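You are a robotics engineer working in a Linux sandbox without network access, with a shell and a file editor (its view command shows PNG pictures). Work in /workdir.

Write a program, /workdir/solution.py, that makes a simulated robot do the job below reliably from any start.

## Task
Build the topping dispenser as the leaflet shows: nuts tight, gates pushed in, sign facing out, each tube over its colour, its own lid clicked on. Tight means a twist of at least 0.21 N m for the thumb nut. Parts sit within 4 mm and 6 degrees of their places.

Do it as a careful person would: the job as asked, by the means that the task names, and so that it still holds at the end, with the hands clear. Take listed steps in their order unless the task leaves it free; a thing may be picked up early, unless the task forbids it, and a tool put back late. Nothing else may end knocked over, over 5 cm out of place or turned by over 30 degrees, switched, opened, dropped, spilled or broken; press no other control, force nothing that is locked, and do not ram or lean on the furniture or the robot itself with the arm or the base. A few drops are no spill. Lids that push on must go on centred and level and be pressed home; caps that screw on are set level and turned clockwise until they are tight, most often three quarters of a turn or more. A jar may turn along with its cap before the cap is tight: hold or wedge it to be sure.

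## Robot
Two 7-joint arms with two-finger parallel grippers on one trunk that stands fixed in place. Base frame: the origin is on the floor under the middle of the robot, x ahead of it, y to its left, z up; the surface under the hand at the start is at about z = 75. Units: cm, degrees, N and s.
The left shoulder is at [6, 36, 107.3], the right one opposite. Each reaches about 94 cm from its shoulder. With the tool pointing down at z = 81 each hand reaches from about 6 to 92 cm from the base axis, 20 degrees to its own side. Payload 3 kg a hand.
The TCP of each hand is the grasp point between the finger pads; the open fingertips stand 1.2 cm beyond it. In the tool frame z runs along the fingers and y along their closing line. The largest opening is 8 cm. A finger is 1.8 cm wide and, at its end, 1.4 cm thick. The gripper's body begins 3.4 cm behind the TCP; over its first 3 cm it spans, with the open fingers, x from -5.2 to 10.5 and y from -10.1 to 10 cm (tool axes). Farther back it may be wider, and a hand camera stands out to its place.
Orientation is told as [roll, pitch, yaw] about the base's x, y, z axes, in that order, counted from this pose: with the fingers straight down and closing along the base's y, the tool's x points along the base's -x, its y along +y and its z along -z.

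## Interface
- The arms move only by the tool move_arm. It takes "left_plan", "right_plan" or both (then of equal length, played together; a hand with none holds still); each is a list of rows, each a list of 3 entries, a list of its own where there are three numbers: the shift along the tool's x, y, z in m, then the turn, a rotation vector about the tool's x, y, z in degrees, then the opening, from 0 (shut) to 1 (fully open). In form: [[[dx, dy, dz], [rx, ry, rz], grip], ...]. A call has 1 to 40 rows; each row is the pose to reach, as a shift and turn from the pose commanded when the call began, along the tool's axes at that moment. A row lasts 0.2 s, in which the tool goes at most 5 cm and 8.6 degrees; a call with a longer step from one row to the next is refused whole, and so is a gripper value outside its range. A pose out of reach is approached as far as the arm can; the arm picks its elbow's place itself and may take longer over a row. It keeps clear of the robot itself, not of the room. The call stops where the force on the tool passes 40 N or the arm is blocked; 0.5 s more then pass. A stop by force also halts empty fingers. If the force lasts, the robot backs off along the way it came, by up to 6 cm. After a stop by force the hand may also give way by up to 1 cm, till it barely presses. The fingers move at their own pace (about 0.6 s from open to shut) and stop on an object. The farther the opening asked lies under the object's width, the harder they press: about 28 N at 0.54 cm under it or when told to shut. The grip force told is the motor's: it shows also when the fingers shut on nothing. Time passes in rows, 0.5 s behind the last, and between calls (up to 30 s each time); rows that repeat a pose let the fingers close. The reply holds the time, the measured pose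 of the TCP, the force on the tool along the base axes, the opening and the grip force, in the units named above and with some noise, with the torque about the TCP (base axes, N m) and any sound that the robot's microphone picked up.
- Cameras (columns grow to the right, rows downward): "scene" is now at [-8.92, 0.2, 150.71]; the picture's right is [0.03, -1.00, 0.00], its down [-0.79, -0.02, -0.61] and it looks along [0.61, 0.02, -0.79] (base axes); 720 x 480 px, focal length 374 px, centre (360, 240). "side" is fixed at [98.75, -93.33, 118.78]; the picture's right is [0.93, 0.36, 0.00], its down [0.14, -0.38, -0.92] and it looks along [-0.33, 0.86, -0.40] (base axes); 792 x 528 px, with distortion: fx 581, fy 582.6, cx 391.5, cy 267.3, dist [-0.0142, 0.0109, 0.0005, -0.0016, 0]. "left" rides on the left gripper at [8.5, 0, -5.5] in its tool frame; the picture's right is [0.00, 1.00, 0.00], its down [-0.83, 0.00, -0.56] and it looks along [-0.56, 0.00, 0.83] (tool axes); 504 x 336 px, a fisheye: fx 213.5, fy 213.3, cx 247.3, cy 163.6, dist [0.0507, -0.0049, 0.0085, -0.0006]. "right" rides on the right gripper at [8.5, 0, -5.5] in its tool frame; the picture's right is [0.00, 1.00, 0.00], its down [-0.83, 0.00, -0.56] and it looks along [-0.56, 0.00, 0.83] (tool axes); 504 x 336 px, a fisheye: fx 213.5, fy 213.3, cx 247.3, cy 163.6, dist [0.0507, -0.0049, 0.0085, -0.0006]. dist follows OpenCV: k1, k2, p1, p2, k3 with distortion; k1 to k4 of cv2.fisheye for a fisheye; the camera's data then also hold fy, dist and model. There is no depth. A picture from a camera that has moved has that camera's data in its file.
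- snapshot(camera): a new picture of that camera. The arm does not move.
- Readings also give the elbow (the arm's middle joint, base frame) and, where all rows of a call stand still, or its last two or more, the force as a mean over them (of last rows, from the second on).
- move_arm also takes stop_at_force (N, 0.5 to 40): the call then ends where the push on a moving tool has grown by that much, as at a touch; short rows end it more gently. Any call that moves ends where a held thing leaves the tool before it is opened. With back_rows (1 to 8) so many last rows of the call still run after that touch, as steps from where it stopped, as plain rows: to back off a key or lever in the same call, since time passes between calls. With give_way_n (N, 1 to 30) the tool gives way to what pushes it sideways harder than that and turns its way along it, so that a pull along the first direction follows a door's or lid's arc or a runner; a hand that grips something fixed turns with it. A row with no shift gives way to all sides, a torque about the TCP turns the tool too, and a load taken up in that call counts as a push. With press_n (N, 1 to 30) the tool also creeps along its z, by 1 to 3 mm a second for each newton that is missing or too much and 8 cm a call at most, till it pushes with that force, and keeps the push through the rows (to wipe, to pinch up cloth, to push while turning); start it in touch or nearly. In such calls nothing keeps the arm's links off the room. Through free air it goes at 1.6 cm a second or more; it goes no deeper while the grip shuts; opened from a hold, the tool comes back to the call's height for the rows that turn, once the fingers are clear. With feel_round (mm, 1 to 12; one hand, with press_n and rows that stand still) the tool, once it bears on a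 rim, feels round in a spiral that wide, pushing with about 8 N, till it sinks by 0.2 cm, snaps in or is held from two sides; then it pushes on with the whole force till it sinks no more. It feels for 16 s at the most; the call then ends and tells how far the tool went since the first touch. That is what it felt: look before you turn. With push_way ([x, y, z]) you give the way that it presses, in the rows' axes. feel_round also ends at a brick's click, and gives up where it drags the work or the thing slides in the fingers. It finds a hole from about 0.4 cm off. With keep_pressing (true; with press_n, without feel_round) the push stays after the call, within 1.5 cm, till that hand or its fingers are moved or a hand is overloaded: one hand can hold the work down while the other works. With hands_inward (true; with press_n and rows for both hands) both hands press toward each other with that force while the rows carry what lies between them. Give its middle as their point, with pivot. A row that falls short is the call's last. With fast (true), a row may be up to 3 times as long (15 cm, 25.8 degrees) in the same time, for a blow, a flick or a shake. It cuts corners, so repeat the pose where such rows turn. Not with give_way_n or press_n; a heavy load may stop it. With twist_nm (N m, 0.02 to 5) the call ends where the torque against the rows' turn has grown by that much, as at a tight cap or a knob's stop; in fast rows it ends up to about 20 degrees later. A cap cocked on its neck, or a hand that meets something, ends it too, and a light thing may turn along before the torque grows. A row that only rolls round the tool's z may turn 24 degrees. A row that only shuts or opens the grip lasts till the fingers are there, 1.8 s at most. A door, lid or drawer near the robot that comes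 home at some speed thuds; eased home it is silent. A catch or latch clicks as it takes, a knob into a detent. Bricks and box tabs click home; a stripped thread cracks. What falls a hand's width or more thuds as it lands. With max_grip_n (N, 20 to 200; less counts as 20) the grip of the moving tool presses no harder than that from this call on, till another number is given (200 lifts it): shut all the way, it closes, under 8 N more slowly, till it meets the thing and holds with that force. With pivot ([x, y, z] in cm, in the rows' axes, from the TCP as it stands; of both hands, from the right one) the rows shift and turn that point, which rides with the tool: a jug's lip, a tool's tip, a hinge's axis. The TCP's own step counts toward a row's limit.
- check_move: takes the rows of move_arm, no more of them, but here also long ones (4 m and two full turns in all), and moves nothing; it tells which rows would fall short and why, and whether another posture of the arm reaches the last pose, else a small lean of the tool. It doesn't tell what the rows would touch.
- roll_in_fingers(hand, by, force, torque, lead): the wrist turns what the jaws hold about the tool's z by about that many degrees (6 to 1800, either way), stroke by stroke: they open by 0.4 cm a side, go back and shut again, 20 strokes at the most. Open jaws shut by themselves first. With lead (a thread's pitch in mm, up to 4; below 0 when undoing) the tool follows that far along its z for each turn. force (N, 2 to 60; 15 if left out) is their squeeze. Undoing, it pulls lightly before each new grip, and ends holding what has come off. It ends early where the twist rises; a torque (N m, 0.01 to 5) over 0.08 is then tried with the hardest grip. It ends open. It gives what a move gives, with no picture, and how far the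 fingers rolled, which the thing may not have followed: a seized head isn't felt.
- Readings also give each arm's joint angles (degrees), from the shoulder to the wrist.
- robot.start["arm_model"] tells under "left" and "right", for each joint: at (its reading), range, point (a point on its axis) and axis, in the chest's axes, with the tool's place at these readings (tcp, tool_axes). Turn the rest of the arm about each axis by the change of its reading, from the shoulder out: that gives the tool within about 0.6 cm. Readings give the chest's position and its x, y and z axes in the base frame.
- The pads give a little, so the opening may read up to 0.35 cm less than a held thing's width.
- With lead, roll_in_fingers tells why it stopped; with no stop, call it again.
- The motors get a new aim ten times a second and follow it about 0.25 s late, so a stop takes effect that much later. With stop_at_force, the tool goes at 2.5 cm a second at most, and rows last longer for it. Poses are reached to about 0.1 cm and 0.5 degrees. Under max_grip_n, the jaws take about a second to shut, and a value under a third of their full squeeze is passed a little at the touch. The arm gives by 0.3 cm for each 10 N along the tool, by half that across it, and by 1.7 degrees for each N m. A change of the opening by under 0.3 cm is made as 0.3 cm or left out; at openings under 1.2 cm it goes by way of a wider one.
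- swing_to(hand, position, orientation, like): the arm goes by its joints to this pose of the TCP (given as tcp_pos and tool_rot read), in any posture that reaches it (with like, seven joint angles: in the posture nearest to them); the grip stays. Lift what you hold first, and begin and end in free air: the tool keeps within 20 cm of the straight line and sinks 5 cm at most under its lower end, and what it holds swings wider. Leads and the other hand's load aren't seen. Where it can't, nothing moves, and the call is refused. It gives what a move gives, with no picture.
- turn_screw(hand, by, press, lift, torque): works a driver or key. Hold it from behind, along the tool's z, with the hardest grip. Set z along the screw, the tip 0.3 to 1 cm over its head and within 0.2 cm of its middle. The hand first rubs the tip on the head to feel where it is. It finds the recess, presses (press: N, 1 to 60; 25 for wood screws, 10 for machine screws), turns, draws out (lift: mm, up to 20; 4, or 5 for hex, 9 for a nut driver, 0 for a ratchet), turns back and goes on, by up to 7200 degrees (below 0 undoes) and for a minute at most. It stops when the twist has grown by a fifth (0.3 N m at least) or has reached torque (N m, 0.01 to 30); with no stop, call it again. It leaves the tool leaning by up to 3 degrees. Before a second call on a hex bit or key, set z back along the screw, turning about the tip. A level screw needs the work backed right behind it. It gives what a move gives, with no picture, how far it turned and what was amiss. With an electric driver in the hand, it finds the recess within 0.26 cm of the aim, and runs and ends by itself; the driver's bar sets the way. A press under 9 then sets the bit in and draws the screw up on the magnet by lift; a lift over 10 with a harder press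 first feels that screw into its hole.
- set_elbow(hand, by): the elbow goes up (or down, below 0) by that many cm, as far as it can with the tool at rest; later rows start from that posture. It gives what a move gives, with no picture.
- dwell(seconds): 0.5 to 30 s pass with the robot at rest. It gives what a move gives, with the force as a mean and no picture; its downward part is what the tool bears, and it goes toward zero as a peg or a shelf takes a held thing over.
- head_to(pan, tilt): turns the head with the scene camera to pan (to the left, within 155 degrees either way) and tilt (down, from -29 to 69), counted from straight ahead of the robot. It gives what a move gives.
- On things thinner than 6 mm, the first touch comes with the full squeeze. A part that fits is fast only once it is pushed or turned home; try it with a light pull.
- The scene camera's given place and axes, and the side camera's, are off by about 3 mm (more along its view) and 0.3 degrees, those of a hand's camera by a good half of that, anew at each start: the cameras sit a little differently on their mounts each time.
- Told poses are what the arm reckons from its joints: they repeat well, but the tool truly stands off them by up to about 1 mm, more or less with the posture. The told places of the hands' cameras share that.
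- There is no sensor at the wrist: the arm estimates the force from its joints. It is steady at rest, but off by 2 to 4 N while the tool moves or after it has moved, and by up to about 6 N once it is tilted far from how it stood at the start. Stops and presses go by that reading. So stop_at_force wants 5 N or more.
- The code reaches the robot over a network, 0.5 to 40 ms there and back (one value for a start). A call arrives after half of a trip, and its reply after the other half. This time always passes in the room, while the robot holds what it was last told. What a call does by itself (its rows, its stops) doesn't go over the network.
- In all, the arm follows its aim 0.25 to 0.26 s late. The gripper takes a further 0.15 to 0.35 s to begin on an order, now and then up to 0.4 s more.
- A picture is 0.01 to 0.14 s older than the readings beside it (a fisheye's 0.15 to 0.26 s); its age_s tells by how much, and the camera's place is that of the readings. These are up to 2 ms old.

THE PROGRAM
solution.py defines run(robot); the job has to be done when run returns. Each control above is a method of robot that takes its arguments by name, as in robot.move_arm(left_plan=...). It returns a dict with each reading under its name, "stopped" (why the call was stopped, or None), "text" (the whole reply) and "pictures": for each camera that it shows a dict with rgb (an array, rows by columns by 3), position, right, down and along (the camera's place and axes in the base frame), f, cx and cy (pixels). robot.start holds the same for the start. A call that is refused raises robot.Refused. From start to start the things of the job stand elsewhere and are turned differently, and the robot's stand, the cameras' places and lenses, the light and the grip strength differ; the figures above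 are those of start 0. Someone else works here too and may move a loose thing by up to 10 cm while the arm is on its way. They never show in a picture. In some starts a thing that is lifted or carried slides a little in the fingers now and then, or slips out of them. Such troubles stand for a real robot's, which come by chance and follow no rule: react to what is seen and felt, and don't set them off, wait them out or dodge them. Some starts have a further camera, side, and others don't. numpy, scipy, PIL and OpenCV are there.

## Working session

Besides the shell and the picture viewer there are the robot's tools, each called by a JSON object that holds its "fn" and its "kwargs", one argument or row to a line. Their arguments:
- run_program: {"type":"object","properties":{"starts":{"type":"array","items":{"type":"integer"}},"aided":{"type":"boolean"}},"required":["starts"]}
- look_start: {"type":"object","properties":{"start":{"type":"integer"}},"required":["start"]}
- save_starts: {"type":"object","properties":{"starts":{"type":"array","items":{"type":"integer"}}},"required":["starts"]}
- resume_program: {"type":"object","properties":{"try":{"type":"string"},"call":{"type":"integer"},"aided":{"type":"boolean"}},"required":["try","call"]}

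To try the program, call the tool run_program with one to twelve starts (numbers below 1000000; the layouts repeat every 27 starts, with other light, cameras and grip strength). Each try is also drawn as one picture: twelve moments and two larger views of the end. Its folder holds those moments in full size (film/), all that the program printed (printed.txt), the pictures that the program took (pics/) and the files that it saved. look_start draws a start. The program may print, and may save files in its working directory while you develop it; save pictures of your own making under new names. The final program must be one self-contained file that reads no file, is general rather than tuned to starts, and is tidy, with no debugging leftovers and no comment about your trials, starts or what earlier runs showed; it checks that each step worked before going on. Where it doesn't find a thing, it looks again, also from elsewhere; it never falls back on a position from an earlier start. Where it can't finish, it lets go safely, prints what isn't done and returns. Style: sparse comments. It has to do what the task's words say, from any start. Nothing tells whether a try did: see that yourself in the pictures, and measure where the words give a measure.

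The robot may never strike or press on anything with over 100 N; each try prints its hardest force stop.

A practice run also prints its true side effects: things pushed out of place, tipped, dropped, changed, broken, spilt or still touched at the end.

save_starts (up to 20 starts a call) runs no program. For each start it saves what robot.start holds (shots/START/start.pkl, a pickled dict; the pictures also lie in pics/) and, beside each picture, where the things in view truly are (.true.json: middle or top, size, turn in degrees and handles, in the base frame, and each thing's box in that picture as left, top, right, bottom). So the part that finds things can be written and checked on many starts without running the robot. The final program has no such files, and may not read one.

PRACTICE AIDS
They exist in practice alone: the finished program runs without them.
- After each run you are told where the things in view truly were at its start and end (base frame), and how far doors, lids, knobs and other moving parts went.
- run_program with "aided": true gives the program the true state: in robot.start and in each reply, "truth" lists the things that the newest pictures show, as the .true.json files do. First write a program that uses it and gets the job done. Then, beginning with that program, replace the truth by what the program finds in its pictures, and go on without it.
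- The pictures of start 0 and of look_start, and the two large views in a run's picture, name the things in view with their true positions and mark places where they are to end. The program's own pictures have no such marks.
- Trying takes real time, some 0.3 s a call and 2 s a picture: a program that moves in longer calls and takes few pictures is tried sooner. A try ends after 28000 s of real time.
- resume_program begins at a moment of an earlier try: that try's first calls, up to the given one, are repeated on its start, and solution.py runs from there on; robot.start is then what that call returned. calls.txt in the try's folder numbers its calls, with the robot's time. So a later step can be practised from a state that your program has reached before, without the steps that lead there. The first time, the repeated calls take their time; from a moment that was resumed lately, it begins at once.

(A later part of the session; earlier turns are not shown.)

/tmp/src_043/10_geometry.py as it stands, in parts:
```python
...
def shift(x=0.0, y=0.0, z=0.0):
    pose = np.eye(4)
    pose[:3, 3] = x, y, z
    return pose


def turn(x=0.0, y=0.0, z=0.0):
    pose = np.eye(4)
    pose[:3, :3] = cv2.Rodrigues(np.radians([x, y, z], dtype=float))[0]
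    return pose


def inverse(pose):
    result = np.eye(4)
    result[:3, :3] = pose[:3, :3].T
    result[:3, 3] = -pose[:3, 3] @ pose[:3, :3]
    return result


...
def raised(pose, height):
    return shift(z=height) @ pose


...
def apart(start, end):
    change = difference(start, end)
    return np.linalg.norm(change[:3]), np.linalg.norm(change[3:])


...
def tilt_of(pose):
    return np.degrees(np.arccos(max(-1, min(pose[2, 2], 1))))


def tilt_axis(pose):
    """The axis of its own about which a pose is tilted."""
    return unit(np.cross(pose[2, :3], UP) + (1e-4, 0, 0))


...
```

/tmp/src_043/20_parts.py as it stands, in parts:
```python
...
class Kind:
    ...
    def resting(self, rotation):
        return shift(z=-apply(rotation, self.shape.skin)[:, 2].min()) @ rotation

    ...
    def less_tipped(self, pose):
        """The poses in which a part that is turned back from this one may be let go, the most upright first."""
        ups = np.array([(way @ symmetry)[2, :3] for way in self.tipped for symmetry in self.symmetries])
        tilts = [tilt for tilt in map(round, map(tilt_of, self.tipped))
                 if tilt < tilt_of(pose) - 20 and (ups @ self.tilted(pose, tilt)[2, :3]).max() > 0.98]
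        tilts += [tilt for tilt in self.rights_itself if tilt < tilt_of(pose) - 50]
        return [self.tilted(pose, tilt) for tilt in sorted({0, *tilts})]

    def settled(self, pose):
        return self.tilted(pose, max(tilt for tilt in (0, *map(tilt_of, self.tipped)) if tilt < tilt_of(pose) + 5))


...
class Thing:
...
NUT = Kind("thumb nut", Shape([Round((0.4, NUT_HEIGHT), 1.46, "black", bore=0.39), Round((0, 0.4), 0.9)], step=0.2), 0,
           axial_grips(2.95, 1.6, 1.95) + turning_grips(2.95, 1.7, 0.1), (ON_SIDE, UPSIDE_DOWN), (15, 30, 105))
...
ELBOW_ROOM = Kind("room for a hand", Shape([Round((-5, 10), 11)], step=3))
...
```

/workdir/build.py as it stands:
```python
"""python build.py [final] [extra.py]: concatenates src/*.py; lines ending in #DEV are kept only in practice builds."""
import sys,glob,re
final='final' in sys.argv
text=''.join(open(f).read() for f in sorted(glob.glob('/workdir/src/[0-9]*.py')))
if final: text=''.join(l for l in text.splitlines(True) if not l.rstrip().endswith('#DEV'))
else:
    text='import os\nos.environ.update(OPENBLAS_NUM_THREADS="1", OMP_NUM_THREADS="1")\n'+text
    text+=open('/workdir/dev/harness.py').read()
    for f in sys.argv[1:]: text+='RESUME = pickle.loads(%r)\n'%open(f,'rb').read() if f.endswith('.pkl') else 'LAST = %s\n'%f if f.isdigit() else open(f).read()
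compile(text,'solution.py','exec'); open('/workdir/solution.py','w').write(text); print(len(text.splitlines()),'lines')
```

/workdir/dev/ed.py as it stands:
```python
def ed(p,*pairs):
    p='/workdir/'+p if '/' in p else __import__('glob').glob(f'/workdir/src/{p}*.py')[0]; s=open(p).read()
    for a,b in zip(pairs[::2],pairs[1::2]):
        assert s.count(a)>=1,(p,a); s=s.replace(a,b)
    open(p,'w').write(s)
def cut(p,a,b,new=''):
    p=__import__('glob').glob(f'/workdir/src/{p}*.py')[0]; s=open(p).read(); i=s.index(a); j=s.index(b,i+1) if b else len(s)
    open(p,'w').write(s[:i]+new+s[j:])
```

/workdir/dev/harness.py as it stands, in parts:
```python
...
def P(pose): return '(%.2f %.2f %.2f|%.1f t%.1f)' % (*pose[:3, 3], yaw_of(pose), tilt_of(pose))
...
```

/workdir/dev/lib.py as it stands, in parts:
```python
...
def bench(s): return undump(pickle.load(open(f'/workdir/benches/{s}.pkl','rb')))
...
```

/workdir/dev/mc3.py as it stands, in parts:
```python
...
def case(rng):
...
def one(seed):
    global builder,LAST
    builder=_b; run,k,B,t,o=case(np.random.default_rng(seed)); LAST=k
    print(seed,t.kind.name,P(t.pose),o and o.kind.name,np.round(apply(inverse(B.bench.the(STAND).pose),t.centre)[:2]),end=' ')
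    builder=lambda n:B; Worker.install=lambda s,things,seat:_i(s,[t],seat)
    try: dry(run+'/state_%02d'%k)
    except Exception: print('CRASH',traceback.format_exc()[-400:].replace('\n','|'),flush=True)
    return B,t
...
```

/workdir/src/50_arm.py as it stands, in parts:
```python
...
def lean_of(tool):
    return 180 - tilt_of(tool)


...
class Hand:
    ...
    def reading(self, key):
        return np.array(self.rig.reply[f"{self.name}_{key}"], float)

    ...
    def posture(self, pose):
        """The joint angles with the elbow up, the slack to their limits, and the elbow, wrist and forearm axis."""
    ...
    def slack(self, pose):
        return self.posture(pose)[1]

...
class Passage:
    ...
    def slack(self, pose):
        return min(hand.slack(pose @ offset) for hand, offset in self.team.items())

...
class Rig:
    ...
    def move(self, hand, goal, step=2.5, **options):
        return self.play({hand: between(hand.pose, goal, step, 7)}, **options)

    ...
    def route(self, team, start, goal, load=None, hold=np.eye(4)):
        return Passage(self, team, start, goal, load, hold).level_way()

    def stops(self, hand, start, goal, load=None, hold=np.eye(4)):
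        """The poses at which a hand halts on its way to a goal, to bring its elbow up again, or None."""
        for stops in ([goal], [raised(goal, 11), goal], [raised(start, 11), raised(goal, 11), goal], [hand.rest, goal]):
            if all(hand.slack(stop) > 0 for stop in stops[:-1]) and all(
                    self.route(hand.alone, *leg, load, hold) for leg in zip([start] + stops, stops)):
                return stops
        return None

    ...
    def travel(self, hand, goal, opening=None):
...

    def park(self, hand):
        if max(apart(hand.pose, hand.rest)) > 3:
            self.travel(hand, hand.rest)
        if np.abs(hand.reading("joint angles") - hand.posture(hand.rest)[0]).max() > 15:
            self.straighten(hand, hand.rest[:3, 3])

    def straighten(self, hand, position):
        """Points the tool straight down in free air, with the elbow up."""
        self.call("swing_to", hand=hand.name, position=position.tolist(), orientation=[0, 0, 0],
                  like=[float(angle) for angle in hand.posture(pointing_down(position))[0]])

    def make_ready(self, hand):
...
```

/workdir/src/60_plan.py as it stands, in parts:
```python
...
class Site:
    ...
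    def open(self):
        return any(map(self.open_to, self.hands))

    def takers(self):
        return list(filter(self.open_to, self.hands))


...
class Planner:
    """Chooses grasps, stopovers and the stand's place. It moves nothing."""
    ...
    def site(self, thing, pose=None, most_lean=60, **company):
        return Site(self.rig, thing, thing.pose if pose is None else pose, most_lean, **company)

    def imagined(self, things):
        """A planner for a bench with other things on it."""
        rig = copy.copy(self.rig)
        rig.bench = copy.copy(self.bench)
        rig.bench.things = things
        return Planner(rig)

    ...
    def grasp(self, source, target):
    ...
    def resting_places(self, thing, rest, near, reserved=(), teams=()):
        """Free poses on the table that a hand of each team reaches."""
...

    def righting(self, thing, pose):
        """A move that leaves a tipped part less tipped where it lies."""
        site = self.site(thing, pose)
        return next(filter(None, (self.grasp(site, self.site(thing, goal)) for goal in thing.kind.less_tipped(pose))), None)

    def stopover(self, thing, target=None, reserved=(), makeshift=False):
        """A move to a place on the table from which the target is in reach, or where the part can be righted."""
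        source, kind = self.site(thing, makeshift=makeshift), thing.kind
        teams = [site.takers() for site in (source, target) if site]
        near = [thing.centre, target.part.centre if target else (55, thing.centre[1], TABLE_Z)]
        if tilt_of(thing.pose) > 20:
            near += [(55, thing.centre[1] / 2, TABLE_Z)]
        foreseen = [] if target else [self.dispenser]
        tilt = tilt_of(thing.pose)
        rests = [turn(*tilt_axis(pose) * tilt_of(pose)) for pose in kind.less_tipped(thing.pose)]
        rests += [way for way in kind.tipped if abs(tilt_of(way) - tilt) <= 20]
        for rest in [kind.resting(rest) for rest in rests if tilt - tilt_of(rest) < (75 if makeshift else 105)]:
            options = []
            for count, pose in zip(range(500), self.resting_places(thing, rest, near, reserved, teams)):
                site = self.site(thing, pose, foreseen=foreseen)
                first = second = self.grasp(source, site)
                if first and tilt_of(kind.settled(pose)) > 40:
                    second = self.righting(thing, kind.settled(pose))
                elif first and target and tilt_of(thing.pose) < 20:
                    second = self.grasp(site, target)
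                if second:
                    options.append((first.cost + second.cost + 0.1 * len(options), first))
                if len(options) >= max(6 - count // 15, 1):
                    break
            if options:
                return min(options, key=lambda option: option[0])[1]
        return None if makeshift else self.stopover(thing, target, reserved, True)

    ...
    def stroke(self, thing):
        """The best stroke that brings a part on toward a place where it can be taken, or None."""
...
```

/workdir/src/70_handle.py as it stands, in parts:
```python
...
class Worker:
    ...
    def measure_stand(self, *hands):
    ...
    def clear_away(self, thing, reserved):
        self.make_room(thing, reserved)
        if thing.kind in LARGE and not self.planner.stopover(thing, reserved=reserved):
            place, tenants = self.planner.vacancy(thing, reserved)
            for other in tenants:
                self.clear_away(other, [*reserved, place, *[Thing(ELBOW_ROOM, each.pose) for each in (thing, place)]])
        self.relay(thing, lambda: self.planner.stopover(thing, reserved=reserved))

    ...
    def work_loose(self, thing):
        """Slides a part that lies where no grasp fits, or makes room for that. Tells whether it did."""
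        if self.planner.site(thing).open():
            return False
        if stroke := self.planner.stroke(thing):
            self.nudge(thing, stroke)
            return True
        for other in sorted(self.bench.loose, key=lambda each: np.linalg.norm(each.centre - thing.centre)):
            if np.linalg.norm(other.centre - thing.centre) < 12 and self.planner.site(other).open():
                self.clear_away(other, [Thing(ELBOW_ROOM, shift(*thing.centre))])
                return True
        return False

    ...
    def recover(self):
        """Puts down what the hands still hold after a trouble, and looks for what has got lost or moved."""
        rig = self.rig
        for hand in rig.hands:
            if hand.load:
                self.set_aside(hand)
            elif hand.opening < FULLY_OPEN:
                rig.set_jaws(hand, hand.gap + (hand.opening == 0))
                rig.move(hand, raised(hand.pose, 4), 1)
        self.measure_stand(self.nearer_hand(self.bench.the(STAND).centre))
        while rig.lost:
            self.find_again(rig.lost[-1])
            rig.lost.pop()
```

```bash
cd /workdir && python - <<'E'
exec(open('dev/ed.py').read())
cut('50','    def park(','    def straighten','''    def park(self, hand):
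        """Brings an arm to rest, straightening it farther in first if its elbow would meet the wall."""
        inner = shift(8, -14 * hand.side, 0) @ hand.rest
        direct = self.route(hand.alone, hand.pose, hand.rest) or not self.stops(hand, hand.pose, inner)
        for pose in [hand.rest] if direct else [inner, hand.rest]:
            if max(apart(hand.pose, pose)) > 3:
                self.travel(hand, pose)
            if np.abs(hand.reading("joint angles") - hand.posture(pose)[0]).max() > (15 if direct else 5):
                self.straighten(hand, pose[:3, 3])

''')
ed('70','''                rig.move(hand, raised(hand.pose, 4), 1)
        self.measure_stand(''','''                if hand.pose[2, 3] < 104 and hand.slack(raised(hand.pose, 4)) > 0:
                    with contextlib.suppress(Trouble):
                        rig.move(hand, raised(hand.pose, 4), 1)
        self.measure_stand(''')
E
sed -n '/^def tilt_axis/,/^def /p' src/10_geometry.py; (NOSAVE=1 python dev/dry.py dry/26_08 > /tmp/d1 2>&1 &) ; cat > /tmp/a.py <<'E'
import sys; sys.argv=['x']
exec(open('/workdir/dev/mc3.py').read().split("if __name__==")[0])
run,k,B,t,o=case(np.random.default_rng(7)); b=B.bench
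pl=B.planner.imagined([x for x in b.things if x is t or x not in b.loose]); kind=t.kind
print([P(p) for p in kind.less_tipped(t.pose)], tilt_axis(t.pose))
g=pl.righting(t,t.pose); print(P(g.goal),g.grip,lean_of(t.pose@g.take),lean_of(g.goal@inverse(g.hold)))
src=pl.site(t)
for p in kind.less_tipped(t.pose)[-2:]:
    rest=kind.resting(turn(*tilt_axis(p)*tilt_of(p)))
    for pose in itertools.islice(pl.resting_places(t,rest,[t.centre,(55,18,75)],(),[src.takers()]),14):
        f=pl.grasp(src,pl.site(t,pose)); print(P(pose),bool(f),P(kind.settled(pose)),bool(pl.righting(t,kind.settled(pose))))
E
python /tmp/a.py
```

```text
def tilt_axis(pose):
    """The axis of its own about which a pose is tilted."""
    return unit(np.cross(pose[2, :3], UP) + (1e-4, 0, 0))


def wrapped(angle, period=360):
['(74.96 36.90 75.00|-64.4 t0.0)', '(74.96 36.90 75.23|-64.4 t15.0)', '(74.96 36.90 75.45|-64.4 t30.0)', '(74.96 36.90 76.43|-64.4 t90.0)', '(74.96 36.90 76.84|-64.4 t105.0)'] [1. 0. 0.]Traceback (most recent call last):
  File "/tmp/a.py", line 6, in <module>
    g=pl.righting(t,t.pose); print(P(g.goal),g.grip,lean_of(t.pose@g.take),lean_of(g.goal@inverse(g.hold)))
                                     ^^^^^^
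AttributeError: 'NoneType' object has no attribute 'goal'
```

```bash
cd /workdir && sed -i 's/^g=pl.righting(t,t.pose);/t.pose=shift(73.43,38.99,76.77)@turn(z=30)@turn(x=180); g=pl.righting(t,t.pose);/' /tmp/a.py && python /tmp/a.py; cat /tmp/d1
```

```text
['(74.96 36.90 75.00|-64.4 t0.0)', '(74.96 36.90 75.23|-64.4 t15.0)', '(74.96 36.90 75.45|-64.4 t30.0)', '(74.96 36.90 76.43|-64.4 t90.0)', '(74.96 36.90 76.84|-64.4 t105.0)'] [1. 0. 0.]
(73.43 38.99 76.84|30.0 t105.0) Grip(centre=(0.3, 0, 0.1), width=2.95, yaws=(0,), cost=1, play=1.6, pitches=(38, 150), rough=True, slant=(0, 0, 0)) 30.0 44.99999925000003
(73.43 38.99 76.43|0.0 t90.0) False (73.43 38.99 76.43|0.0 t90.0) True
(73.43 38.99 76.43|30.0 t90.0) False (73.43 38.99 76.43|30.0 t90.0) True
(73.43 38.99 76.43|60.0 t90.0) False (73.43 38.99 76.43|60.0 t90.0) True
(73.43 38.99 76.43|90.0 t90.0) False (73.43 38.99 76.43|90.0 t90.0) False
(73.43 38.99 76.43|120.0 t90.0) False (73.43 38.99 76.43|120.0 t90.0) True
(73.43 38.99 76.43|150.0 t90.0) False (73.43 38.99 76.43|150.0 t90.0) True
(73.43 38.99 76.43|180.0 t90.0) False (73.43 38.99 76.43|180.0 t90.0) True
(73.43 38.99 76.43|-150.0 t90.0) False (73.43 38.99 76.43|-150.0 t90.0) True
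(73.43 38.99 76.43|-120.0 t90.0) False (73.43 38.99 76.43|-120.0 t90.0) True
(73.43 38.99 76.43|-90.0 t90.0) False (73.43 38.99 76.43|-90.0 t90.0) False
(73.43 38.99 76.43|-60.0 t90.0) False (73.43 38.99 76.43|-60.0 t90.0) True
(73.43 38.99 76.43|-30.0 t90.0) False (73.43 38.99 76.43|-30.0 t90.0) True
(73.43 32.99 76.43|0.0 t90.0) False (73.43 32.99 76.43|0.0 t90.0) True
(73.43 32.99 76.43|30.0 t90.0) False (73.43 32.99 76.43|30.0 t90.0) True
(73.43 38.99 76.84|0.0 t105.0) True (73.43 38.99 76.43|0.0 t90.0) True
(73.43 38.99 76.84|30.0 t105.0) True (73.43 38.99 76.43|30.0 t90.0) True
(73.43 38.99 76.84|60.0 t105.0) False (73.43 38.99 76.43|60.0 t90.0) True
(73.43 38.99 76.84|90.0 t105.0) False (73.43 38.99 76.43|90.0 t90.0) False
(73.43 38.99 76.84|120.0 t105.0) False (73.43 38.99 76.43|120.0 t90.0) True
(73.43 38.99 76.84|150.0 t105.0) False (73.43 38.99 76.43|150.0 t90.0) True
(73.43 38.99 76.84|180.0 t105.0) True (73.43 38.99 76.43|180.0 t90.0) True
(73.43 38.99 76.84|-150.0 t105.0) True (73.43 38.99 76.43|-150.0 t90.0) True
(73.43 38.99 76.84|-120.0 t105.0) False (73.43 38.99 76.43|-120.0 t90.0) True
(73.43 38.99 76.84|-90.0 t105.0) False (73.43 38.99 76.43|-90.0 t90.0) False
(73.43 38.99 76.84|-60.0 t105.0) False (73.43 38.99 76.43|-60.0 t90.0) True
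(73.43 38.99 76.84|-30.0 t105.0) True (73.43 38.99 76.43|-30.0 t90.0) True
(73.43 32.99 76.84|0.0 t105.0) True (73.43 32.99 76.43|0.0 t90.0) True
(73.43 32.99 76.84|30.0 t105.0) False (73.43 32.99 76.43|30.0 t90.0) True
```

```bash
cd /workdir && cat > /tmp/a.py <<'E'
import sys; sys.argv=['x']
exec(open('/workdir/dev/mc3.py').read().split("if __name__==")[0])
ATTEMPTS=1
so=Planner.stopover; n=[0]
def sp(s,t,target=None,*a,**k):
    if t.kind is NUT:
        n[0]+=1
        src=s.site(t); kind=t.kind; teams=[x.takers() for x in (src,target)]; print(P(t.pose),[[h.name for h in x] for x in teams])
        for p in kind.less_tipped(t.pose)[-1:]:
            rest=kind.resting(turn(*tilt_axis(p)*tilt_of(p))); print(P(rest),tilt_axis(p))
            print([(bool(s.grasp(src,s.site(t,pose))),bool(s.righting(t,kind.settled(pose)))) for pose in itertools.islice(s.resting_places(t,rest,[t.centre,(55,18,75)],(),teams),14)])
        if n[0]==2: sys.exit()
    return so(s,t,target,*a,**k)
Planner.stopover=sp
one(7)
E
python /tmp/a.py; cat /tmp/d1
```

```text
7 thumb nut (74.96 36.90 76.77|-64.4 t180.0) None [36. -9.] (74.96 36.90 76.77|-64.4 t180.0) [['left'], ['left', 'right']]
(0.00 0.00 1.84|0.0 t105.0) [1. 0. 0.]
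[(False, False), (False, False), (False, False), (False, False), (False, False), (False, False), (False, False), (False, False), (False, False), (False, False), (False, False), (False, False), (False, False), (True, False)]
(73.43 38.99 76.77|30.0 t180.0) [['left'], ['left', 'right']]
(0.00 0.00 1.84|0.0 t105.0) [1. 0. 0.]
[(False, False), (True, False), (False, False), (False, False), (False, False), (False, False), (False, False), (False, False), (False, False), (False, False), (False, False), (False, False), (False, False), (False, False)]
```

```bash
cd /workdir && python - <<'E'
exec(open('dev/ed.py').read())
cut('60','    def righting(','    def stopover','''    def righting(self, thing, pose):
        """The first of the moves that set a tipped part upright where it lies."""
        site = self.site(thing, pose)
        for goal in thing.kind.less_tipped(pose):
            last = tilt_of(thing.kind.settled(goal)) < 20
            grasp = self.grasp(site, self.site(thing, goal, ignored=self.bench.loose if last else ()))
            if grasp and (last or self.righting(thing, thing.kind.settled(goal))):
                return grasp
        return None

''')
ed('70','''        if self.planner.site(thing).open():
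            return False
        if stroke := self.planner.stroke(thing):
''','''        if not self.planner.site(thing).open() and (stroke := self.planner.stroke(thing)):
''','''            if np.linalg.norm(other.centre - thing.centre) < 12 and self.planner.site(other).open():
                self.clear_away(other, [Thing(ELBOW_ROOM, shift(*thing.centre))])
''','''            if 0 < np.linalg.norm(other.centre - thing.centre) < 12 and self.planner.stopover(other, reserved=reserved):
                self.clear_away(other, reserved)
''','''        for other in sorted(self.bench.loose, key=lambda each: np.linalg.norm(each.centre - thing.centre)):
''','''        reserved = [Thing(ELBOW_ROOM, shift(*thing.centre))]
        for other in sorted(self.bench.loose, key=lambda each: np.linalg.norm(each.centre - thing.centre)):
''')
E
timeout 400 python dev/mc3.py -q 7 6 4 5 2>&1 | cut -c1-280; cat /tmp/d1
```

```text
7 thumb nut (74.96 36.90 76.77|-64.4 t180.0) None [36. -9.] 042_start140/state_07 ok calls 85 rows 687 79s relay:7:body relay:7:nut relay:7:nut relay:7:nut !7:bridge-1.6
6 slide gate (31.74 -56.24 76.74|17.3 t160.0) None [-53.  34.] 042_start142/state_13 ok calls 63 rows 398 20s relay:13:gate relay:13:gate 
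4 pink lid (48.11 -35.67 76.37|29.1 t180.0) None [-39.  11.] 042_start140/state_19 ok calls 54 rows 409 17s relay:19:lid relay:19:lid 
5 thumb nut (85.32 8.21 76.43|16.3 t90.0) None [ 11. -22.] 042_start134/state_07 ok calls 58 rows 478 24s relay:7:nut relay:7:nut !7:bridge-1.6
dry/26_08 ok calls 386 rows 2844 122s relay:12:gate relay:21:holder !8:bridge-1.6 !12:valve body-0.6
```

```bash
cd /workdir && python build.py && rm -rf /tmp/src_045 && cp -r src /tmp/src_045 && (setsid nohup chrt --idle 0 nice -n 19 python dev/mc3.py 100 4000 > /tmp/mc_a.txt 2>&1 &) ; sleep 1; df -h /workdir | tail -1; free -g | head -2
```

```text
3125 lines
/dev/vda        252G  6.6G   75G   9% /
               total        used        free      shared  buff/cache   available
Mem:               3           0           3           0           0           3
```

{"fn": "run_program", "kwargs": {
  "starts": [146,147,148,149,150,151,152,153,154,155,156,157]
}}

```text
start 146: the program ran to its end; ended at 2029 s after 904 calls; force stops 0; side effects: none; picture: runs/045_start146/film.png
truly, at the start (base frame, cm): dispenser stand middle [66.9, 4.6, 80.9], turned 88.0 degrees; crumb tray middle [88.7, -33.6, 75.8], turned -77.0 degrees; dispenser bridge middle [55.0, 3.4, 75.8], turned 90.0 degrees; topping sign middle [68.0, -28.4, 76.9], turned 117.0 degrees; topping cup middle [41.6, -19.3, 76.6], turned 3.0 degrees; valve body middle [79.2, 3.2, 77.7], turned -28.0 degrees; slide gate middle [87.6, 25.7, 76.3], turned 73.0 degrees; chocolate chip tube middle [57.0, 42.5, 80.3], turned 86.0 degrees; topping cup middle [56.2, -37.1, 76.6], turned -31.0 degrees; valve body middle [83.4, 37.9, 77.7], turned -18.0 degrees; slide gate middle [80.8, 51.2, 76.3], turned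 153.0 degrees; sprinkle tube middle [56.0, 26.1, 80.3], turned 86.0 degrees; topping cup middle [65.1, -16.3, 76.6], turned 90.0 degrees; valve body middle [72.8, 56.1, 77.7], turned 142.0 degrees; slide gate middle [49.0, 47.7, 76.3], turned -174.0 degrees; pistachio tube middle [42.2, 38.2, 79.6], turned 130.0 degrees
truly, at the end (base frame, cm): dispenser stand middle [63.2, 4.7, 80.9], turned 90.0 degrees; crumb tray middle [62.4, 4.8, 77.4], turned 90.0 degrees; dispenser bridge middle [62.5, 4.7, 85.2], turned 90.0 degrees; topping sign middle [68.1, 4.8, 77.9], turned 90.0 degrees; topping cup middle [62.5, 12.4, 78.6], turned 6.0 degrees; valve body middle [62.4, 4.7, 86.1], turned -90.0 degrees; slide gate middle [63.2, 12.3, 87.4], turned 90.0 degrees; chocolate chip tube middle [62.5, -2.8, 92.1], turned 56.0 degrees; topping cup middle [62.5, -2.8, 78.6], turned 29.0 degrees; valve body middle [62.5, -2.8, 86.1], turned -90.0 degrees; slide gate middle [63.2, -2.8, 87.4], turned 90.0 degrees; sprinkle tube middle [62.4, 4.7, 92.1], turned 70.0 degrees; topping cup middle [62.5, 4.9, 78.6], turned 45.0 degrees; valve body middle [62.5, 12.3, 86.1], turned 90.0 degrees; slide gate middle [63.1, 4.7, 87.4], turned 90.0 degrees; pistachio tube middle [62.5, 12.4, 92.1], turned -139.0 degrees

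start 147: the program ran to its end; ended at 2167 s after 927 calls; force stops 1, the hardest at 40 N; side effects: none; picture: runs/045_start147/film.png
truly, at the start (base frame, cm): dispenser stand middle [65.2, 8.4, 80.9], turned 90.0 degrees; crumb tray middle [79.7, -28.6, 75.8], turned -117.0 degrees; dispenser bridge middle [53.2, 10.0, 75.8], turned 89.0 degrees; topping sign middle [55.9, -20.8, 76.9], turned 85.0 degrees; topping cup middle [77.3, -10.1, 76.6], turned 22.0 degrees; valve body middle [50.5, 56.3, 77.4], turned 12.0 degrees; slide gate middle [78.9, 24.0, 76.3], turned 32.0 degrees; chocolate chip tube middle [77.9, 60.4, 79.6], turned -55.0 degrees; topping cup middle [45.9, -27.7, 76.6], turned -70.0 degrees; valve body middle [31.6, 51.0, 77.7], turned -108.0 degrees; slide gate middle [79.3, 48.8, 76.3], turned -89.0 degrees; sprinkle tube middle [36.8, 41.0, 79.6], turned 115.0 degrees; topping cup middle [30.8, -17.5, 76.6], turned 22.0 degrees; valve body middle [76.5, 10.7, 77.7], turned 20.0 degrees; slide gate middle [66.5, 46.5, 76.3], turned 168.0 degrees; pistachio tube middle [50.0, 39.4, 80.3], turned 90.0 degrees
truly, at the end (base frame, cm): dispenser stand middle [62.7, 8.3, 80.9], turned 81.0 degrees; crumb tray middle [62.0, 8.4, 77.4], turned -99.0 degrees; dispenser bridge middle [62.1, 8.5, 85.2], turned 81.0 degrees; topping sign middle [67.6, 7.6, 77.9], turned 81.0 degrees; topping cup middle [60.9, 0.9, 78.6], turned 59.0 degrees; valve body middle [63.2, 16.1, 86.1], turned -99.0 degrees; slide gate middle [63.9, 15.9, 87.4], turned 81.0 degrees; chocolate chip tube middle [60.9, 1.1, 92.1], turned 176.0 degrees; topping cup middle [62.1, 8.5, 78.6], turned -63.0 degrees; valve body middle [60.9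, 1.1, 86.1], turned 81.0 degrees; slide gate middle [62.8, 8.4, 87.4], turned 81.0 degrees; sprinkle tube middle [62.1, 8.5, 92.1], turned -149.0 degrees; topping cup middle [63.2, 16.1, 78.6], turned -167.0 degrees; valve body middle [62.1, 8.5, 86.1], turned 81.0 degrees; slide gate middle [61.6, 1.0, 87.4], turned 82.0 degrees; pistachio tube middle [63.2, 16.1, 92.1], turned 21.0 degrees

start 148: the program ran to its end; ended at 3037 s after 1224 calls; force stops 1, the hardest at 40 N; side effects: none; picture: runs/045_start148/film.png
truly, at the start (base frame, cm): dispenser stand middle [73.8, 18.2, 80.9], turned -178.0 degrees; crumb tray middle [70.4, -24.4, 75.8], turned 97.0 degrees; dispenser bridge middle [61.3, 3.3, 75.8], turned -179.0 degrees; topping sign middle [60.1, -23.1, 76.9], turned 87.0 degrees; topping cup middle [51.8, -39.8, 76.6], turned 66.0 degrees; valve body middle [67.2, 42.3, 77.7], turned 8.0 degrees; slide gate middle [48.6, 23.7, 76.3], turned -68.0 degrees; chocolate chip tube middle [63.6, 29.9, 79.6], turned 81.0 degrees; topping cup middle [44.8, -20.5, 76.6], turned 30.0 degrees; valve body middle [78.7, 59.1, 77.7], turned 21.0 degrees; slide gate middle [48.6, 59.9, 76.3], turned 48.0 degrees; sprinkle tube middle [50.0, 31.2, 80.3], turned 90.0 degrees; topping cup middle [82.2, -9.3, 76.6], turned -13.0 degrees; valve body middle [37.7, 48.3, 77.7], turned -28.0 degrees; slide gate middle [70.1, 49.6, 76.3], turned 99.0 degrees; pistachio tube middle [80.4, 44.7, 79.6], turned 176.0 degrees
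truly, at the end (base frame, cm): dispenser stand middle [58.6, 6.0, 80.9], turned 74.0 degrees; crumb tray middle [57.9, 6.2, 77.4], turned 74.0 degrees; dispenser bridge middle [57.9, 6.2, 85.2], turned -106.0 degrees; topping sign middle [43.4, -35.6, 76.9], turned 82.0 degrees; topping cup middle [55.8, -1.1, 78.6], turned 95.0 degrees; valve body middle [55.9, -1.0, 86.1], turned -106.0 degrees; slide gate middle [56.5, -1.2, 87.4], turned 74.0 degrees; chocolate chip tube middle [55.8, -1.1, 92.1], turned 51.0 degrees; topping cup middle [57.9, 6.3, 78.6], turned 43.0 degrees; valve body middle [60.1, 13.5, 86.1], turned -106.0 degrees; slide gate middle [58.6, 6.1, 87.4], turned 74.0 degrees; sprinkle tube middle [58.0, 6.3, 92.1], turned 14.0 degrees; topping cup middle [60.1, 13.7, 78.6], turned 0.0 degrees; valve body middle [58.0, 6.3, 86.1], turned 74.0 degrees; slide gate middle [60.7, 13.3, 87.4], turned 74.0 degrees; pistachio tube middle [60.2, 13.5, 92.1], turned 99.0 degrees
Stopped, because the left hand has no free way. Not done: sign, putting the sign's holder back.

start 149: the program ran to its end; ended at 2206 s after 969 calls; force stops 1, the hardest at 80 N; side effects: none; picture: runs/045_start149/film.png
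truly, at the start (base frame, cm): dispenser stand middle [83.5, 9.7, 80.9], turned 155.0 degrees; crumb tray middle [79.4, -20.3, 75.8], turned 163.0 degrees; dispenser bridge middle [48.8, 8.5, 75.8], turned 87.0 degrees; topping sign middle [60.5, -23.7, 76.9], turned 84.0 degrees; topping cup middle [47.6, -32.5, 76.6], turned 96.0 degrees; valve body middle [76.9, 38.6, 77.7], turned 126.0 degrees; slide gate middle [71.4, 54.9, 76.3], turned 89.0 degrees; chocolate chip tube middle [50.8, 48.1, 80.3], turned 93.0 degrees; topping cup middle [51.0, -43.5, 76.6], turned 96.0 degrees; valve body middle [39.2, 51.3, 77.7], turned -84.0 degrees; slide gate middle [61.6, 57.2, 76.3], turned -124.0 degrees; sprinkle tube middle [87.0, 36.2, 79.6], turned -12.0 degrees; topping cup middle [48.0, -12.5, 76.6], turned -21.0 degrees; valve body middle [58.8, 48.5, 78.3], turned 93.0 degrees; slide gate middle [82.3, 46.1, 76.3], turned 112.0 degrees; pistachio tube middle [51.2, 39.9, 80.3], turned 93.0 degrees
truly, at the end (base frame, cm): dispenser stand middle [62.5, 5.5, 80.9], turned 87.0 degrees; crumb tray middle [61.8, 5.5, 77.4], turned -93.0 degrees; dispenser bridge middle [61.8, 5.6, 85.2], turned 87.0 degrees; topping sign middle [67.4, 5.3, 77.9], turned 87.0 degrees; topping cup middle [62.3, 13.2, 78.6], turned 47.0 degrees; valve body middle [61.4, -1.9, 86.1], turned 87.0 degrees; slide gate middle [62.5, 5.6, 87.4], turned 87.0 degrees; chocolate chip tube middle [61.4, -1.9, 92.1], turned -1.0 degrees; topping cup middle [62.0, 5.6, 78.6], turned 138.0 degrees; valve body middle [62.1, 13.2, 86.1], turned 87.0 degrees; slide gate middle [62.1, -2.0, 87.4], turned 87.0 degrees; sprinkle tube middle [61.8, 5.7, 92.1], turned -60.0 degrees; topping cup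 middle [61.4, -2.0, 78.6], turned 8.0 degrees; valve body middle [61.8, 5.6, 86.1], turned -93.0 degrees; slide gate middle [62.8, 13.2, 87.4], turned 87.0 degrees; pistachio tube middle [62.1, 13.2, 92.1], turned 31.0 degrees

start 150: the program ran to its end; ended at 2241 s after 978 calls; force stops 0; side effects: none; picture: runs/045_start150/film.png
truly, at the start (base frame, cm): dispenser stand middle [80.8, -4.6, 80.9], turned 43.0 degrees; crumb tray middle [79.0, -38.2, 75.8], turned -86.0 degrees; dispenser bridge middle [51.6, -10.5, 75.8], turned 90.0 degrees; topping sign middle [64.1, -32.6, 76.9], turned 63.0 degrees; topping cup middle [55.0, -36.8, 76.6], turned 4.0 degrees; valve body middle [82.3, 17.7, 77.7], turned 115.0 degrees; slide gate middle [68.1, 15.8, 76.3], turned -88.0 degrees; chocolate chip tube middle [60.4, 48.9, 79.6], turned -18.0 degrees; topping cup middle [49.6, -46.3, 76.6], turned 61.0 degrees; valve body middle [80.9, 43.7, 77.7], turned -138.0 degrees; slide gate middle [37.2, 31.2, 76.3], turned 122.0 degrees; sprinkle tube middle [65.4, 25.1, 79.6], turned -120.0 degrees; topping cup middle [60.9, -4.0, 76.6], turned -3.0 degrees; valve body middle [58.0, 37.6, 78.3], turned 90.0 degrees; slide gate middle [36.6, 41.5, 76.3], turned -9.0 degrees; pistachio tube middle [79.3, 33.1, 79.6], turned -70.0 degrees
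truly, at the end (base frame, cm): dispenser stand middle [63.6, -3.6, 80.9], turned 92.0 degrees; crumb tray middle [62.9, -3.7, 77.4], turned -88.0 degrees; dispenser bridge middle [62.8, -3.6, 85.2], turned 92.0 degrees; topping sign middle [68.5, -3.3, 77.9], turned 92.0 degrees; topping cup middle [63.3, -11.3, 78.6], turned 67.0 degrees; valve body middle [62.9, -3.7, 86.1], turned 93.0 degrees; slide gate middle [63.2, 3.9, 87.4], turned 93.0 degrees; chocolate chip tube middle [63.2, -11.2, 92.1], turned -151.0 degrees; topping cup middle [62.7, 4.0, 78.6], turned 33.0 degrees; valve body middle [63.1, -11.2, 86.1], turned 91.0 degrees; slide gate middle [63.6, -3.6, 87.4], turned 93.0 degrees; sprinkle tube middle [63.0, -3.7, 92.1], turned -155.0 degrees; topping cup middle [62.8, -3.7, 78.6], turned 0.0 degrees; valve body middle [62.5, 3.9, 86.1], turned -88.0 degrees; slide gate middle [63.8, -11.2, 87.4], turned 91.0 degrees; pistachio tube middle [62.6, 3.9, 92.1], turned -127.0 degrees

start 151: the program ran to its end; ended at 3255 s after 1181 calls; force stops 0; side effects: none; picture: runs/045_start151/film.png
truly, at the start (base frame, cm): dispenser stand middle [61.3, 6.9, 80.9], turned 87.0 degrees; crumb tray middle [83.0, -14.0, 75.8], turned -7.0 degrees; dispenser bridge middle [50.0, 8.4, 75.8], turned 90.0 degrees; topping sign middle [61.2, -21.7, 76.9], turned 91.0 degrees; topping cup middle [78.9, -29.7, 76.6], turned -176.0 degrees; valve body middle [40.5, 42.0, 77.7], turned -135.0 degrees; slide gate middle [68.3, 38.7, 76.3], turned 126.0 degrees; chocolate chip tube middle [70.7, 30.5, 79.6], turned 90.0 degrees; topping cup middle [30.7, -17.1, 76.6], turned -118.0 degrees; valve body middle [91.5, 29.5, 77.7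], turned -136.0 degrees; slide gate middle [91.1, 43.4, 76.3], turned -149.0 degrees; sprinkle tube middle [51.4, 30.4, 80.3], turned 93.0 degrees; topping cup middle [44.1, -25.9, 76.6], turned 153.0 degrees; valve body middle [55.9, 55.3, 77.7], turned 174.0 degrees; slide gate middle [79.7, 51.4, 76.3], turned -28.0 degrees; pistachio tube middle [89.4, 20.7, 79.6], turned 56.0 degrees
truly, at the end (base frame, cm): dispenser stand middle [61.2, 6.9, 80.9], turned 87.0 degrees; crumb tray middle [60.6, 6.9, 77.4], turned 87.0 degrees; dispenser bridge middle [61.3, 21.1, 80.5], turned 104.0 degrees; topping sign middle [61.2, -21.7, 76.9], turned 91.0 degrees; topping cup middle [60.2, -0.7, 78.6], turned -116.0 degrees; valve body middle [78.9, 20.4, 77.7], turned 0.0 degrees; slide gate middle [72.0, 61.3, 76.3], turned -130.0 degrees; chocolate chip tube middle [65.9, 36.7, 77.5], turned 20.0 degrees; topping cup middle [61.2, 14.5, 78.6], turned 164.0 degrees; valve body middle [91.5, 29.5, 77.7], turned -136.0 degrees; slide gate middle [91.1, 43.4, 76.3], turned -149.0 degrees; sprinkle tube middle [51.4, 30.4, 80.3], turned 93.0 degrees; topping cup middle [60.6, 7.0, 78.6], turned 165.0 degrees; valve body middle [55.9, 55.3, 77.7], turned 174.0 degrees; slide gate middle [79.7, 51.4, 76.3], turned -28.0 degrees; pistachio tube middle [76.9, 7.7, 77.5], turned -164.0 degrees
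Stopped, because the bridge isn't where it was. Not done: valve body, valve body, valve body, slide gate, slide gate, slide gate, tube, tube, tube, brown lid, pink lid, green lid, sign, putting the sign's holder back.

start 152: the program ran to its end; ended at 3045 s after 1304 calls; force stops 1, the hardest at 62 N; side effects: none; picture: runs/045_start152/film.png
truly, at the start (base frame, cm): dispenser stand middle [61.7, -4.7, 80.9], turned -95.0 degrees; crumb tray middle [42.8, 35.3, 75.8], turned 69.0 degrees; dispenser bridge middle [76.5, -1.7, 75.8], turned -85.0 degrees; topping sign middle [58.3, 28.9, 76.9], turned -117.0 degrees; topping cup middle [49.8, 16.7, 76.6], turned -92.0 degrees; valve body middle [34.5, -7.5, 77.7], turned 102.0 degrees; slide gate middle [49.5, -10.3, 76.3], turned -171.0 degrees; chocolate chip tube middle [66.0, -53.6, 79.6], turned -114.0 degrees; topping cup middle [89.3, 32.6, 76.6], turned -176.0 degrees; valve body middle [59.0, -42.2, 77.7], turned -58.0 degrees; slide gate middle [41.5, -39.6, 76.3], turned 8.0 degrees; sprinkle tube middle [90.0, -41.4, 79.6], turned 146.0 degrees; topping cup middle [45.5, 1.1, 76.6], turned 58.0 degrees; valve body middle [74.0, -53.0, 77.7], turned -92.0 degrees; slide gate middle [50.6, -46.3, 76.3], turned 103.0 degrees; pistachio tube middle [51.9, -26.9, 79.6], turned 25.0 degrees
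truly, at the end (base frame, cm): dispenser stand middle [45.5, 0.2, 80.9], turned 116.0 degrees; crumb tray middle [44.9, -0.1, 77.4], turned -64.0 degrees; dispenser bridge middle [44.9, -0.2, 85.2], turned -64.0 degrees; topping sign middle [49.9, 2.4, 77.9], turned 116.0 degrees; topping cup middle [45.0, -0.2, 78.6], turned -65.0 degrees; valve body middle [45.0, -0.2, 86.1], turned 115.0 degrees; slide gate middle [42.2, 7.0, 87.4], turned 116.0 degrees; chocolate chip tube middle [48.2, -7.1, 92.1], turned -62.0 degrees; topping cup middle [41.5, 6.7, 78.6], turned -12.0 degrees; valve body middle [48.2, -7.1, 86.1], turned 115.0 degrees; slide gate middle [45.6, 0.1, 87.4], turned 115.0 degrees; sprinkle tube middle [45.0, -0.2, 92.1], turned 113.0 degrees; topping cup middle [48.2, -6.9, 78.6], turned 83.0 degrees; valve body middle [41.6, 6.7, 86.1], turned -64.0 degrees; slide gate middle [48.8, -6.8, 87.4], turned 116.0 degrees; pistachio tube middle [41.6, 6.7, 92.1], turned 124.0 degrees

start 153: the program ran to its end; ended at 2176 s after 931 calls; force stops 0; side effects: none; picture: runs/045_start153/film.png
truly, at the start (base frame, cm): dispenser stand middle [74.6, 4.6, 80.9], turned 37.0 degrees; crumb tray middle [77.6, -21.3, 75.8], turned -32.0 degrees; dispenser bridge middle [51.0, 10.4, 75.8], turned 95.0 degrees; topping sign middle [60.8, -25.5, 76.9], turned 100.0 degrees; topping cup middle [38.0, -36.2, 76.6], turned 131.0 degrees; valve body middle [75.2, 28.0, 77.7], turned -74.0 degrees; slide gate middle [85.5, 51.5, 76.3], turned 69.0 degrees; chocolate chip tube middle [50.0, 47.6, 80.3], turned 90.0 degrees; topping cup middle [48.4, -25.6, 76.6], turned 66.0 degrees; valve body middle [52.5, 57.4, 77.7],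 turned 55.0 degrees; slide gate middle [76.6, 40.4, 76.3], turned -87.0 degrees; sprinkle tube middle [44.4, 40.6, 79.6], turned 100.0 degrees; topping cup middle [52.4, -11.5, 76.6], turned 7.0 degrees; valve body middle [58.0, 47.6, 78.3], turned 90.0 degrees; slide gate middle [76.3, 53.5, 76.3], turned -177.0 degrees; pistachio tube middle [41.4, 49.6, 79.6], turned 86.0 degrees
truly, at the end (base frame, cm): dispenser stand middle [63.3, 4.3, 80.9], turned 89.0 degrees; crumb tray middle [62.6, 4.4, 77.4], turned 89.0 degrees; dispenser bridge middle [62.6, 4.4, 85.2], turned 89.0 degrees; topping sign middle [68.2, 4.2, 77.9], turned 89.0 degrees; topping cup middle [62.8, 12.0, 78.6], turned 81.0 degrees; valve body middle [62.5, -3.2, 86.1], turned -91.0 degrees; slide gate middle [63.4, 12.0, 87.4], turned 89.0 degrees; chocolate chip tube middle [62.6, -3.2, 92.1], turned 48.0 degrees; topping cup middle [62.6, 4.5, 78.6], turned 80.0 degrees; valve body middle [62.6, 4.4, 86.1], turned 88.0 degrees; slide gate middle [63.3, 4.3, 87.4], turned 88.0 degrees; sprinkle tube middle [62.6, 4.4, 92.1], turned 67.0 degrees; topping cup middle [62.4, -3.3, 78.6], turned 37.0 degrees; valve body middle [62.7, 12.0, 86.1], turned 89.0 degrees; slide gate middle [63.2, -3.2, 87.4], turned 89.0 degrees; pistachio tube middle [62.8, 11.9, 92.1], turned 10.0 degrees

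start 154: the program ran to its end; ended at 4343 s after 993 calls; force stops 0; side effects: td nut1 is still touched; td gate0 is still touched; picture: runs/045_start154/film.png
truly, at the start (base frame, cm): dispenser stand middle [65.6, 9.3, 80.9], turned 95.0 degrees; crumb tray middle [82.2, -17.1, 75.8], turned 165.0 degrees; dispenser bridge middle [47.2, 7.6, 75.8], turned 92.0 degrees; topping sign middle [61.1, -18.8, 76.9], turned 95.0 degrees; topping cup middle [53.9, -35.9, 76.6], turned -153.0 degrees; valve body middle [63.0, 62.1, 77.7], turned 100.0 degrees; slide gate middle [82.7, 27.3, 76.3], turned -168.0 degrees; chocolate chip tube middle [38.1, 54.9, 79.6], turned 163.0 degrees; topping cup middle [45.5, -22.7, 76.6], turned 62.0 degrees; valve body middle [70.0, 54.5, 77.7], turned 176.0 degrees; slide gate middle [82.0, 36.4, 76.3], turned 177.0 degrees; sprinkle tube middle [38.6, 40.1, 79.6], turned -120.0 degrees; topping cup middle [41.4, -13.9, 76.6], turned 133.0 degrees; valve body middle [58.0, 47.6, 78.3], turned 90.0 degrees; slide gate middle [81.3, 45.3, 76.3], turned -170.0 degrees; pistachio tube middle [50.0, 39.4, 80.3], turned 90.0 degrees
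truly, at the end (base frame, cm): dispenser stand middle [62.7, 10.8, 80.9], turned 80.0 degrees; crumb tray middle [62.1, 11.0, 77.4], turned -100.0 degrees; dispenser bridge middle [62.0, 10.9, 85.2], turned -100.0 degrees; topping sign middle [61.1, -18.8, 76.9], turned 95.0 degrees; topping cup middle [61.0, 3.6, 78.6], turned -102.0 degrees; valve body middle [63.2, 18.4, 86.1], turned -100.0 degrees; slide gate middle [70.4, 17.0, 88.9], turned 80.0 degrees; chocolate chip tube middle [38.1, 54.9, 79.6], turned 163.0 degrees; topping cup middle [62.2, 11.0, 78.6], turned 7.0 degrees; valve body middle [60.8, 3.4, 86.1], turned 81.0 degrees; slide gate middle [62.7, 10.7, 87.4], turned 81.0 degrees; sprinkle tube middle [38.6, 40.1, 79.6], turned -120.0 degrees; topping cup middle [63.5, 18.5, 78.6], turned 33.0 degrees; valve body middle [62.0, 10.9, 86.1], turned -99.0 degrees; slide gate middle [61.5, 3.3, 87.4], turned 81.0 degrees; pistachio tube middle [50.0, 39.4, 80.3], turned 90.0 degrees
practice time cap reached

start 155: the program ran to its end; ended at 1922 s after 827 calls; force stops 0; side effects: none; picture: runs/045_start155/film.png
truly, at the start (base frame, cm): dispenser stand middle [61.7, 5.9, 80.9], turned 86.0 degrees; crumb tray middle [85.5, -11.4, 75.8], turned -5.0 degrees; dispenser bridge middle [49.6, 9.0, 75.8], turned 90.0 degrees; topping sign middle [63.8, -22.3, 76.9], turned 110.0 degrees; topping cup middle [51.3, -16.3, 76.6], turned 160.0 degrees; valve body middle [58.0, 31.2, 78.3], turned 90.0 degrees; slide gate middle [66.2, 61.0, 76.3], turned -81.0 degrees; chocolate chip tube middle [48.4, 58.9, 79.6], turned -172.0 degrees; topping cup middle [60.5, -44.6, 76.6], turned 173.0 degrees; valve body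 middle [78.7, 23.1, 77.7], turned -106.0 degrees; slide gate middle [83.0, 34.1, 76.3], turned 165.0 degrees; sprinkle tube middle [50.0, 31.2, 80.3], turned 90.0 degrees; topping cup middle [31.8, -37.4, 76.6], turned 137.0 degrees; valve body middle [69.7, 50.2, 77.7], turned 60.0 degrees; slide gate middle [69.7, 40.6, 76.3], turned -134.0 degrees; pistachio tube middle [40.2, 40.6, 79.6], turned 118.0 degrees
truly, at the end (base frame, cm): dispenser stand middle [61.6, 6.0, 80.9], turned 86.0 degrees; crumb tray middle [60.9, 6.0, 77.4], turned 86.0 degrees; dispenser bridge middle [61.0, 6.0, 85.2], turned 87.0 degrees; topping sign middle [66.6, 5.7, 77.9], turned 86.0 degrees; topping cup middle [61.0, 6.0, 78.6], turned 156.0 degrees; valve body middle [61.4, 13.7, 86.1], turned 87.0 degrees; slide gate middle [61.2, -1.6, 87.4], turned 86.0 degrees; chocolate chip tube middle [60.6, -1.6, 92.1], turned 64.0 degrees; topping cup middle [60.5, -1.5, 78.6], turned -115.0 degrees; valve body middle [61.1, 6.1, 86.1], turned 87.0 degrees; slide gate middle [62.1, 13.6, 87.4], turned 86.0 degrees; sprinkle tube middle [61.1, 6.1, 92.1], turned 26.0 degrees; topping cup middle [61.6, 13.6, 78.6], turned 89.0 degrees; valve body middle [60.6, -1.6, 86.1], turned -94.0 degrees; slide gate middle [61.7, 6.0, 87.4], turned 87.0 degrees; pistachio tube middle [61.5, 13.7, 92.1], turned -156.0 degrees

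start 156: the program ran to its end; ended at 2152 s after 928 calls; force stops 0; side effects: none; picture: runs/045_start156/film.png
truly, at the start (base frame, cm): dispenser stand middle [65.2, 8.4, 80.9], turned 90.0 degrees; crumb tray middle [79.8, -26.0, 75.8], turned -83.0 degrees; dispenser bridge middle [50.3, 7.9, 75.8], turned 90.0 degrees; topping sign middle [65.4, -26.6, 76.9], turned 121.0 degrees; topping cup middle [33.6, -19.8, 76.6], turned 138.0 degrees; valve body middle [84.9, 18.1, 77.7], turned 165.0 degrees; slide gate middle [56.4, 15.1, 76.3], turned 179.0 degrees; chocolate chip tube middle [46.7, 59.5, 79.6], turned 159.0 degrees; topping cup middle [52.6, -20.9, 76.6], turned -11.0 degrees; valve body middle [65.1, 58.4, 77.7], turned 56.0 degrees; slide gate middle [90.8, 30.2, 76.3], turned 176.0 degrees; sprinkle tube middle [37.4, 40.7, 79.6], turned 162.0 degrees; topping cup middle [88.1, 5.7, 76.6], turned -8.0 degrees; valve body middle [70.0, 35.3, 77.4], turned -127.0 degrees; slide gate middle [76.6, 43.0, 76.3], turned -116.0 degrees; pistachio tube middle [37.5, 51.1, 79.6], turned 87.0 degrees
truly, at the end (base frame, cm): dispenser stand middle [61.6, 8.3, 80.9], turned 90.0 degrees; crumb tray middle [61.0, 8.3, 77.4], turned -90.0 degrees; dispenser bridge middle [60.9, 8.4, 85.2], turned 90.0 degrees; topping sign middle [66.5, 8.2, 77.9], turned 90.0 degrees; topping cup middle [61.0, 8.3, 78.6], turned 152.0 degrees; valve body middle [61.0, 8.4, 86.1], turned 90.0 degrees; slide gate middle [61.7, 8.4, 87.4], turned 90.0 degrees; chocolate chip tube middle [60.8, 0.8, 92.1], turned 40.0 degrees; topping cup middle [61.0, 0.7, 78.6], turned 34.0 degrees; valve body middle [60.9, 0.8, 86.1], turned -90.0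 degrees; slide gate middle [61.7, 16.0, 87.4], turned 90.0 degrees; sprinkle tube middle [61.0, 8.5, 92.1], turned 155.0 degrees; topping cup middle [61.0, 16.0, 78.6], turned -173.0 degrees; valve body middle [61.0, 16.0, 86.1], turned 90.0 degrees; slide gate middle [61.5, 0.8, 87.4], turned 90.0 degrees; pistachio tube middle [61.0, 16.0, 92.1], turned 87.0 degrees

start 157: the program ran to its end; ended at 2341 s after 987 calls; force stops 0; side effects: none; picture: runs/045_start157/film.png
truly, at the start (base frame, cm): dispenser stand middle [72.9, 3.7, 80.9], turned -171.0 degrees; crumb tray middle [88.7, -19.9, 75.8], turned -101.0 degrees; dispenser bridge middle [48.9, 3.9, 75.8], turned 90.0 degrees; topping sign middle [64.7, -15.7, 76.9], turned 114.0 degrees; topping cup middle [55.0, -36.6, 76.6], turned 26.0 degrees; valve body middle [75.4, 38.8, 77.7], turned 122.0 degrees; slide gate middle [59.0, 19.1, 76.3], turned 3.0 degrees; chocolate chip tube middle [73.2, 29.7, 79.6], turned -67.0 degrees; topping cup middle [35.5, -22.5, 76.6], turned -126.0 degrees; valve body middle [39.2, 44.4, 77.7], turned -92.0 degrees; slide gate middle [74.2, 20.1, 76.3], turned -35.0 degrees; sprinkle tube middle [50.0, 39.4, 80.3], turned 159.0 degrees; topping cup middle [53.4, -23.7, 76.6], turned 7.0 degrees; valve body middle [66.8, 41.7, 77.7], turned -180.0 degrees; slide gate middle [71.7, 59.0, 76.3], turned 40.0 degrees; pistachio tube middle [47.8, 60.2, 79.6], turned -127.0 degrees
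truly, at the end (base frame, cm): dispenser stand middle [55.1, 1.7, 80.9], turned 76.0 degrees; crumb tray middle [54.5, 1.9, 77.4], turned 76.0 degrees; dispenser bridge middle [54.4, 1.9, 85.2], turned 76.0 degrees; topping sign middle [59.9, 0.4, 77.9], turned 76.0 degrees; topping cup middle [52.7, -5.4, 78.6], turned 72.0 degrees; valve body middle [54.5, 1.8, 86.1], turned 76.0 degrees; slide gate middle [55.1, 1.6, 87.4], turned 76.0 degrees; chocolate chip tube middle [52.7, -5.5, 92.1], turned -111.0 degrees; topping cup middle [56.4, 9.2, 78.6], turned 159.0 degrees; valve body middle [56.2, 9.2, 86.1], turned -104.0 degrees; slide gate middle [56.9, 9.1, 87.4], turned 76.0 degrees; sprinkle tube middle [54.5, 1.8, 92.1], turned 85.0 degrees; topping cup middle [54.4, 1.8, 78.6], turned -23.0 degrees; valve body middle [52.6, -5.5, 86.1], turned 75.0 degrees; slide gate middle [53.3, -5.7, 87.4], turned 76.0 degrees; pistachio tube middle [56.3, 9.2, 92.1], turned 84.0 degrees
```

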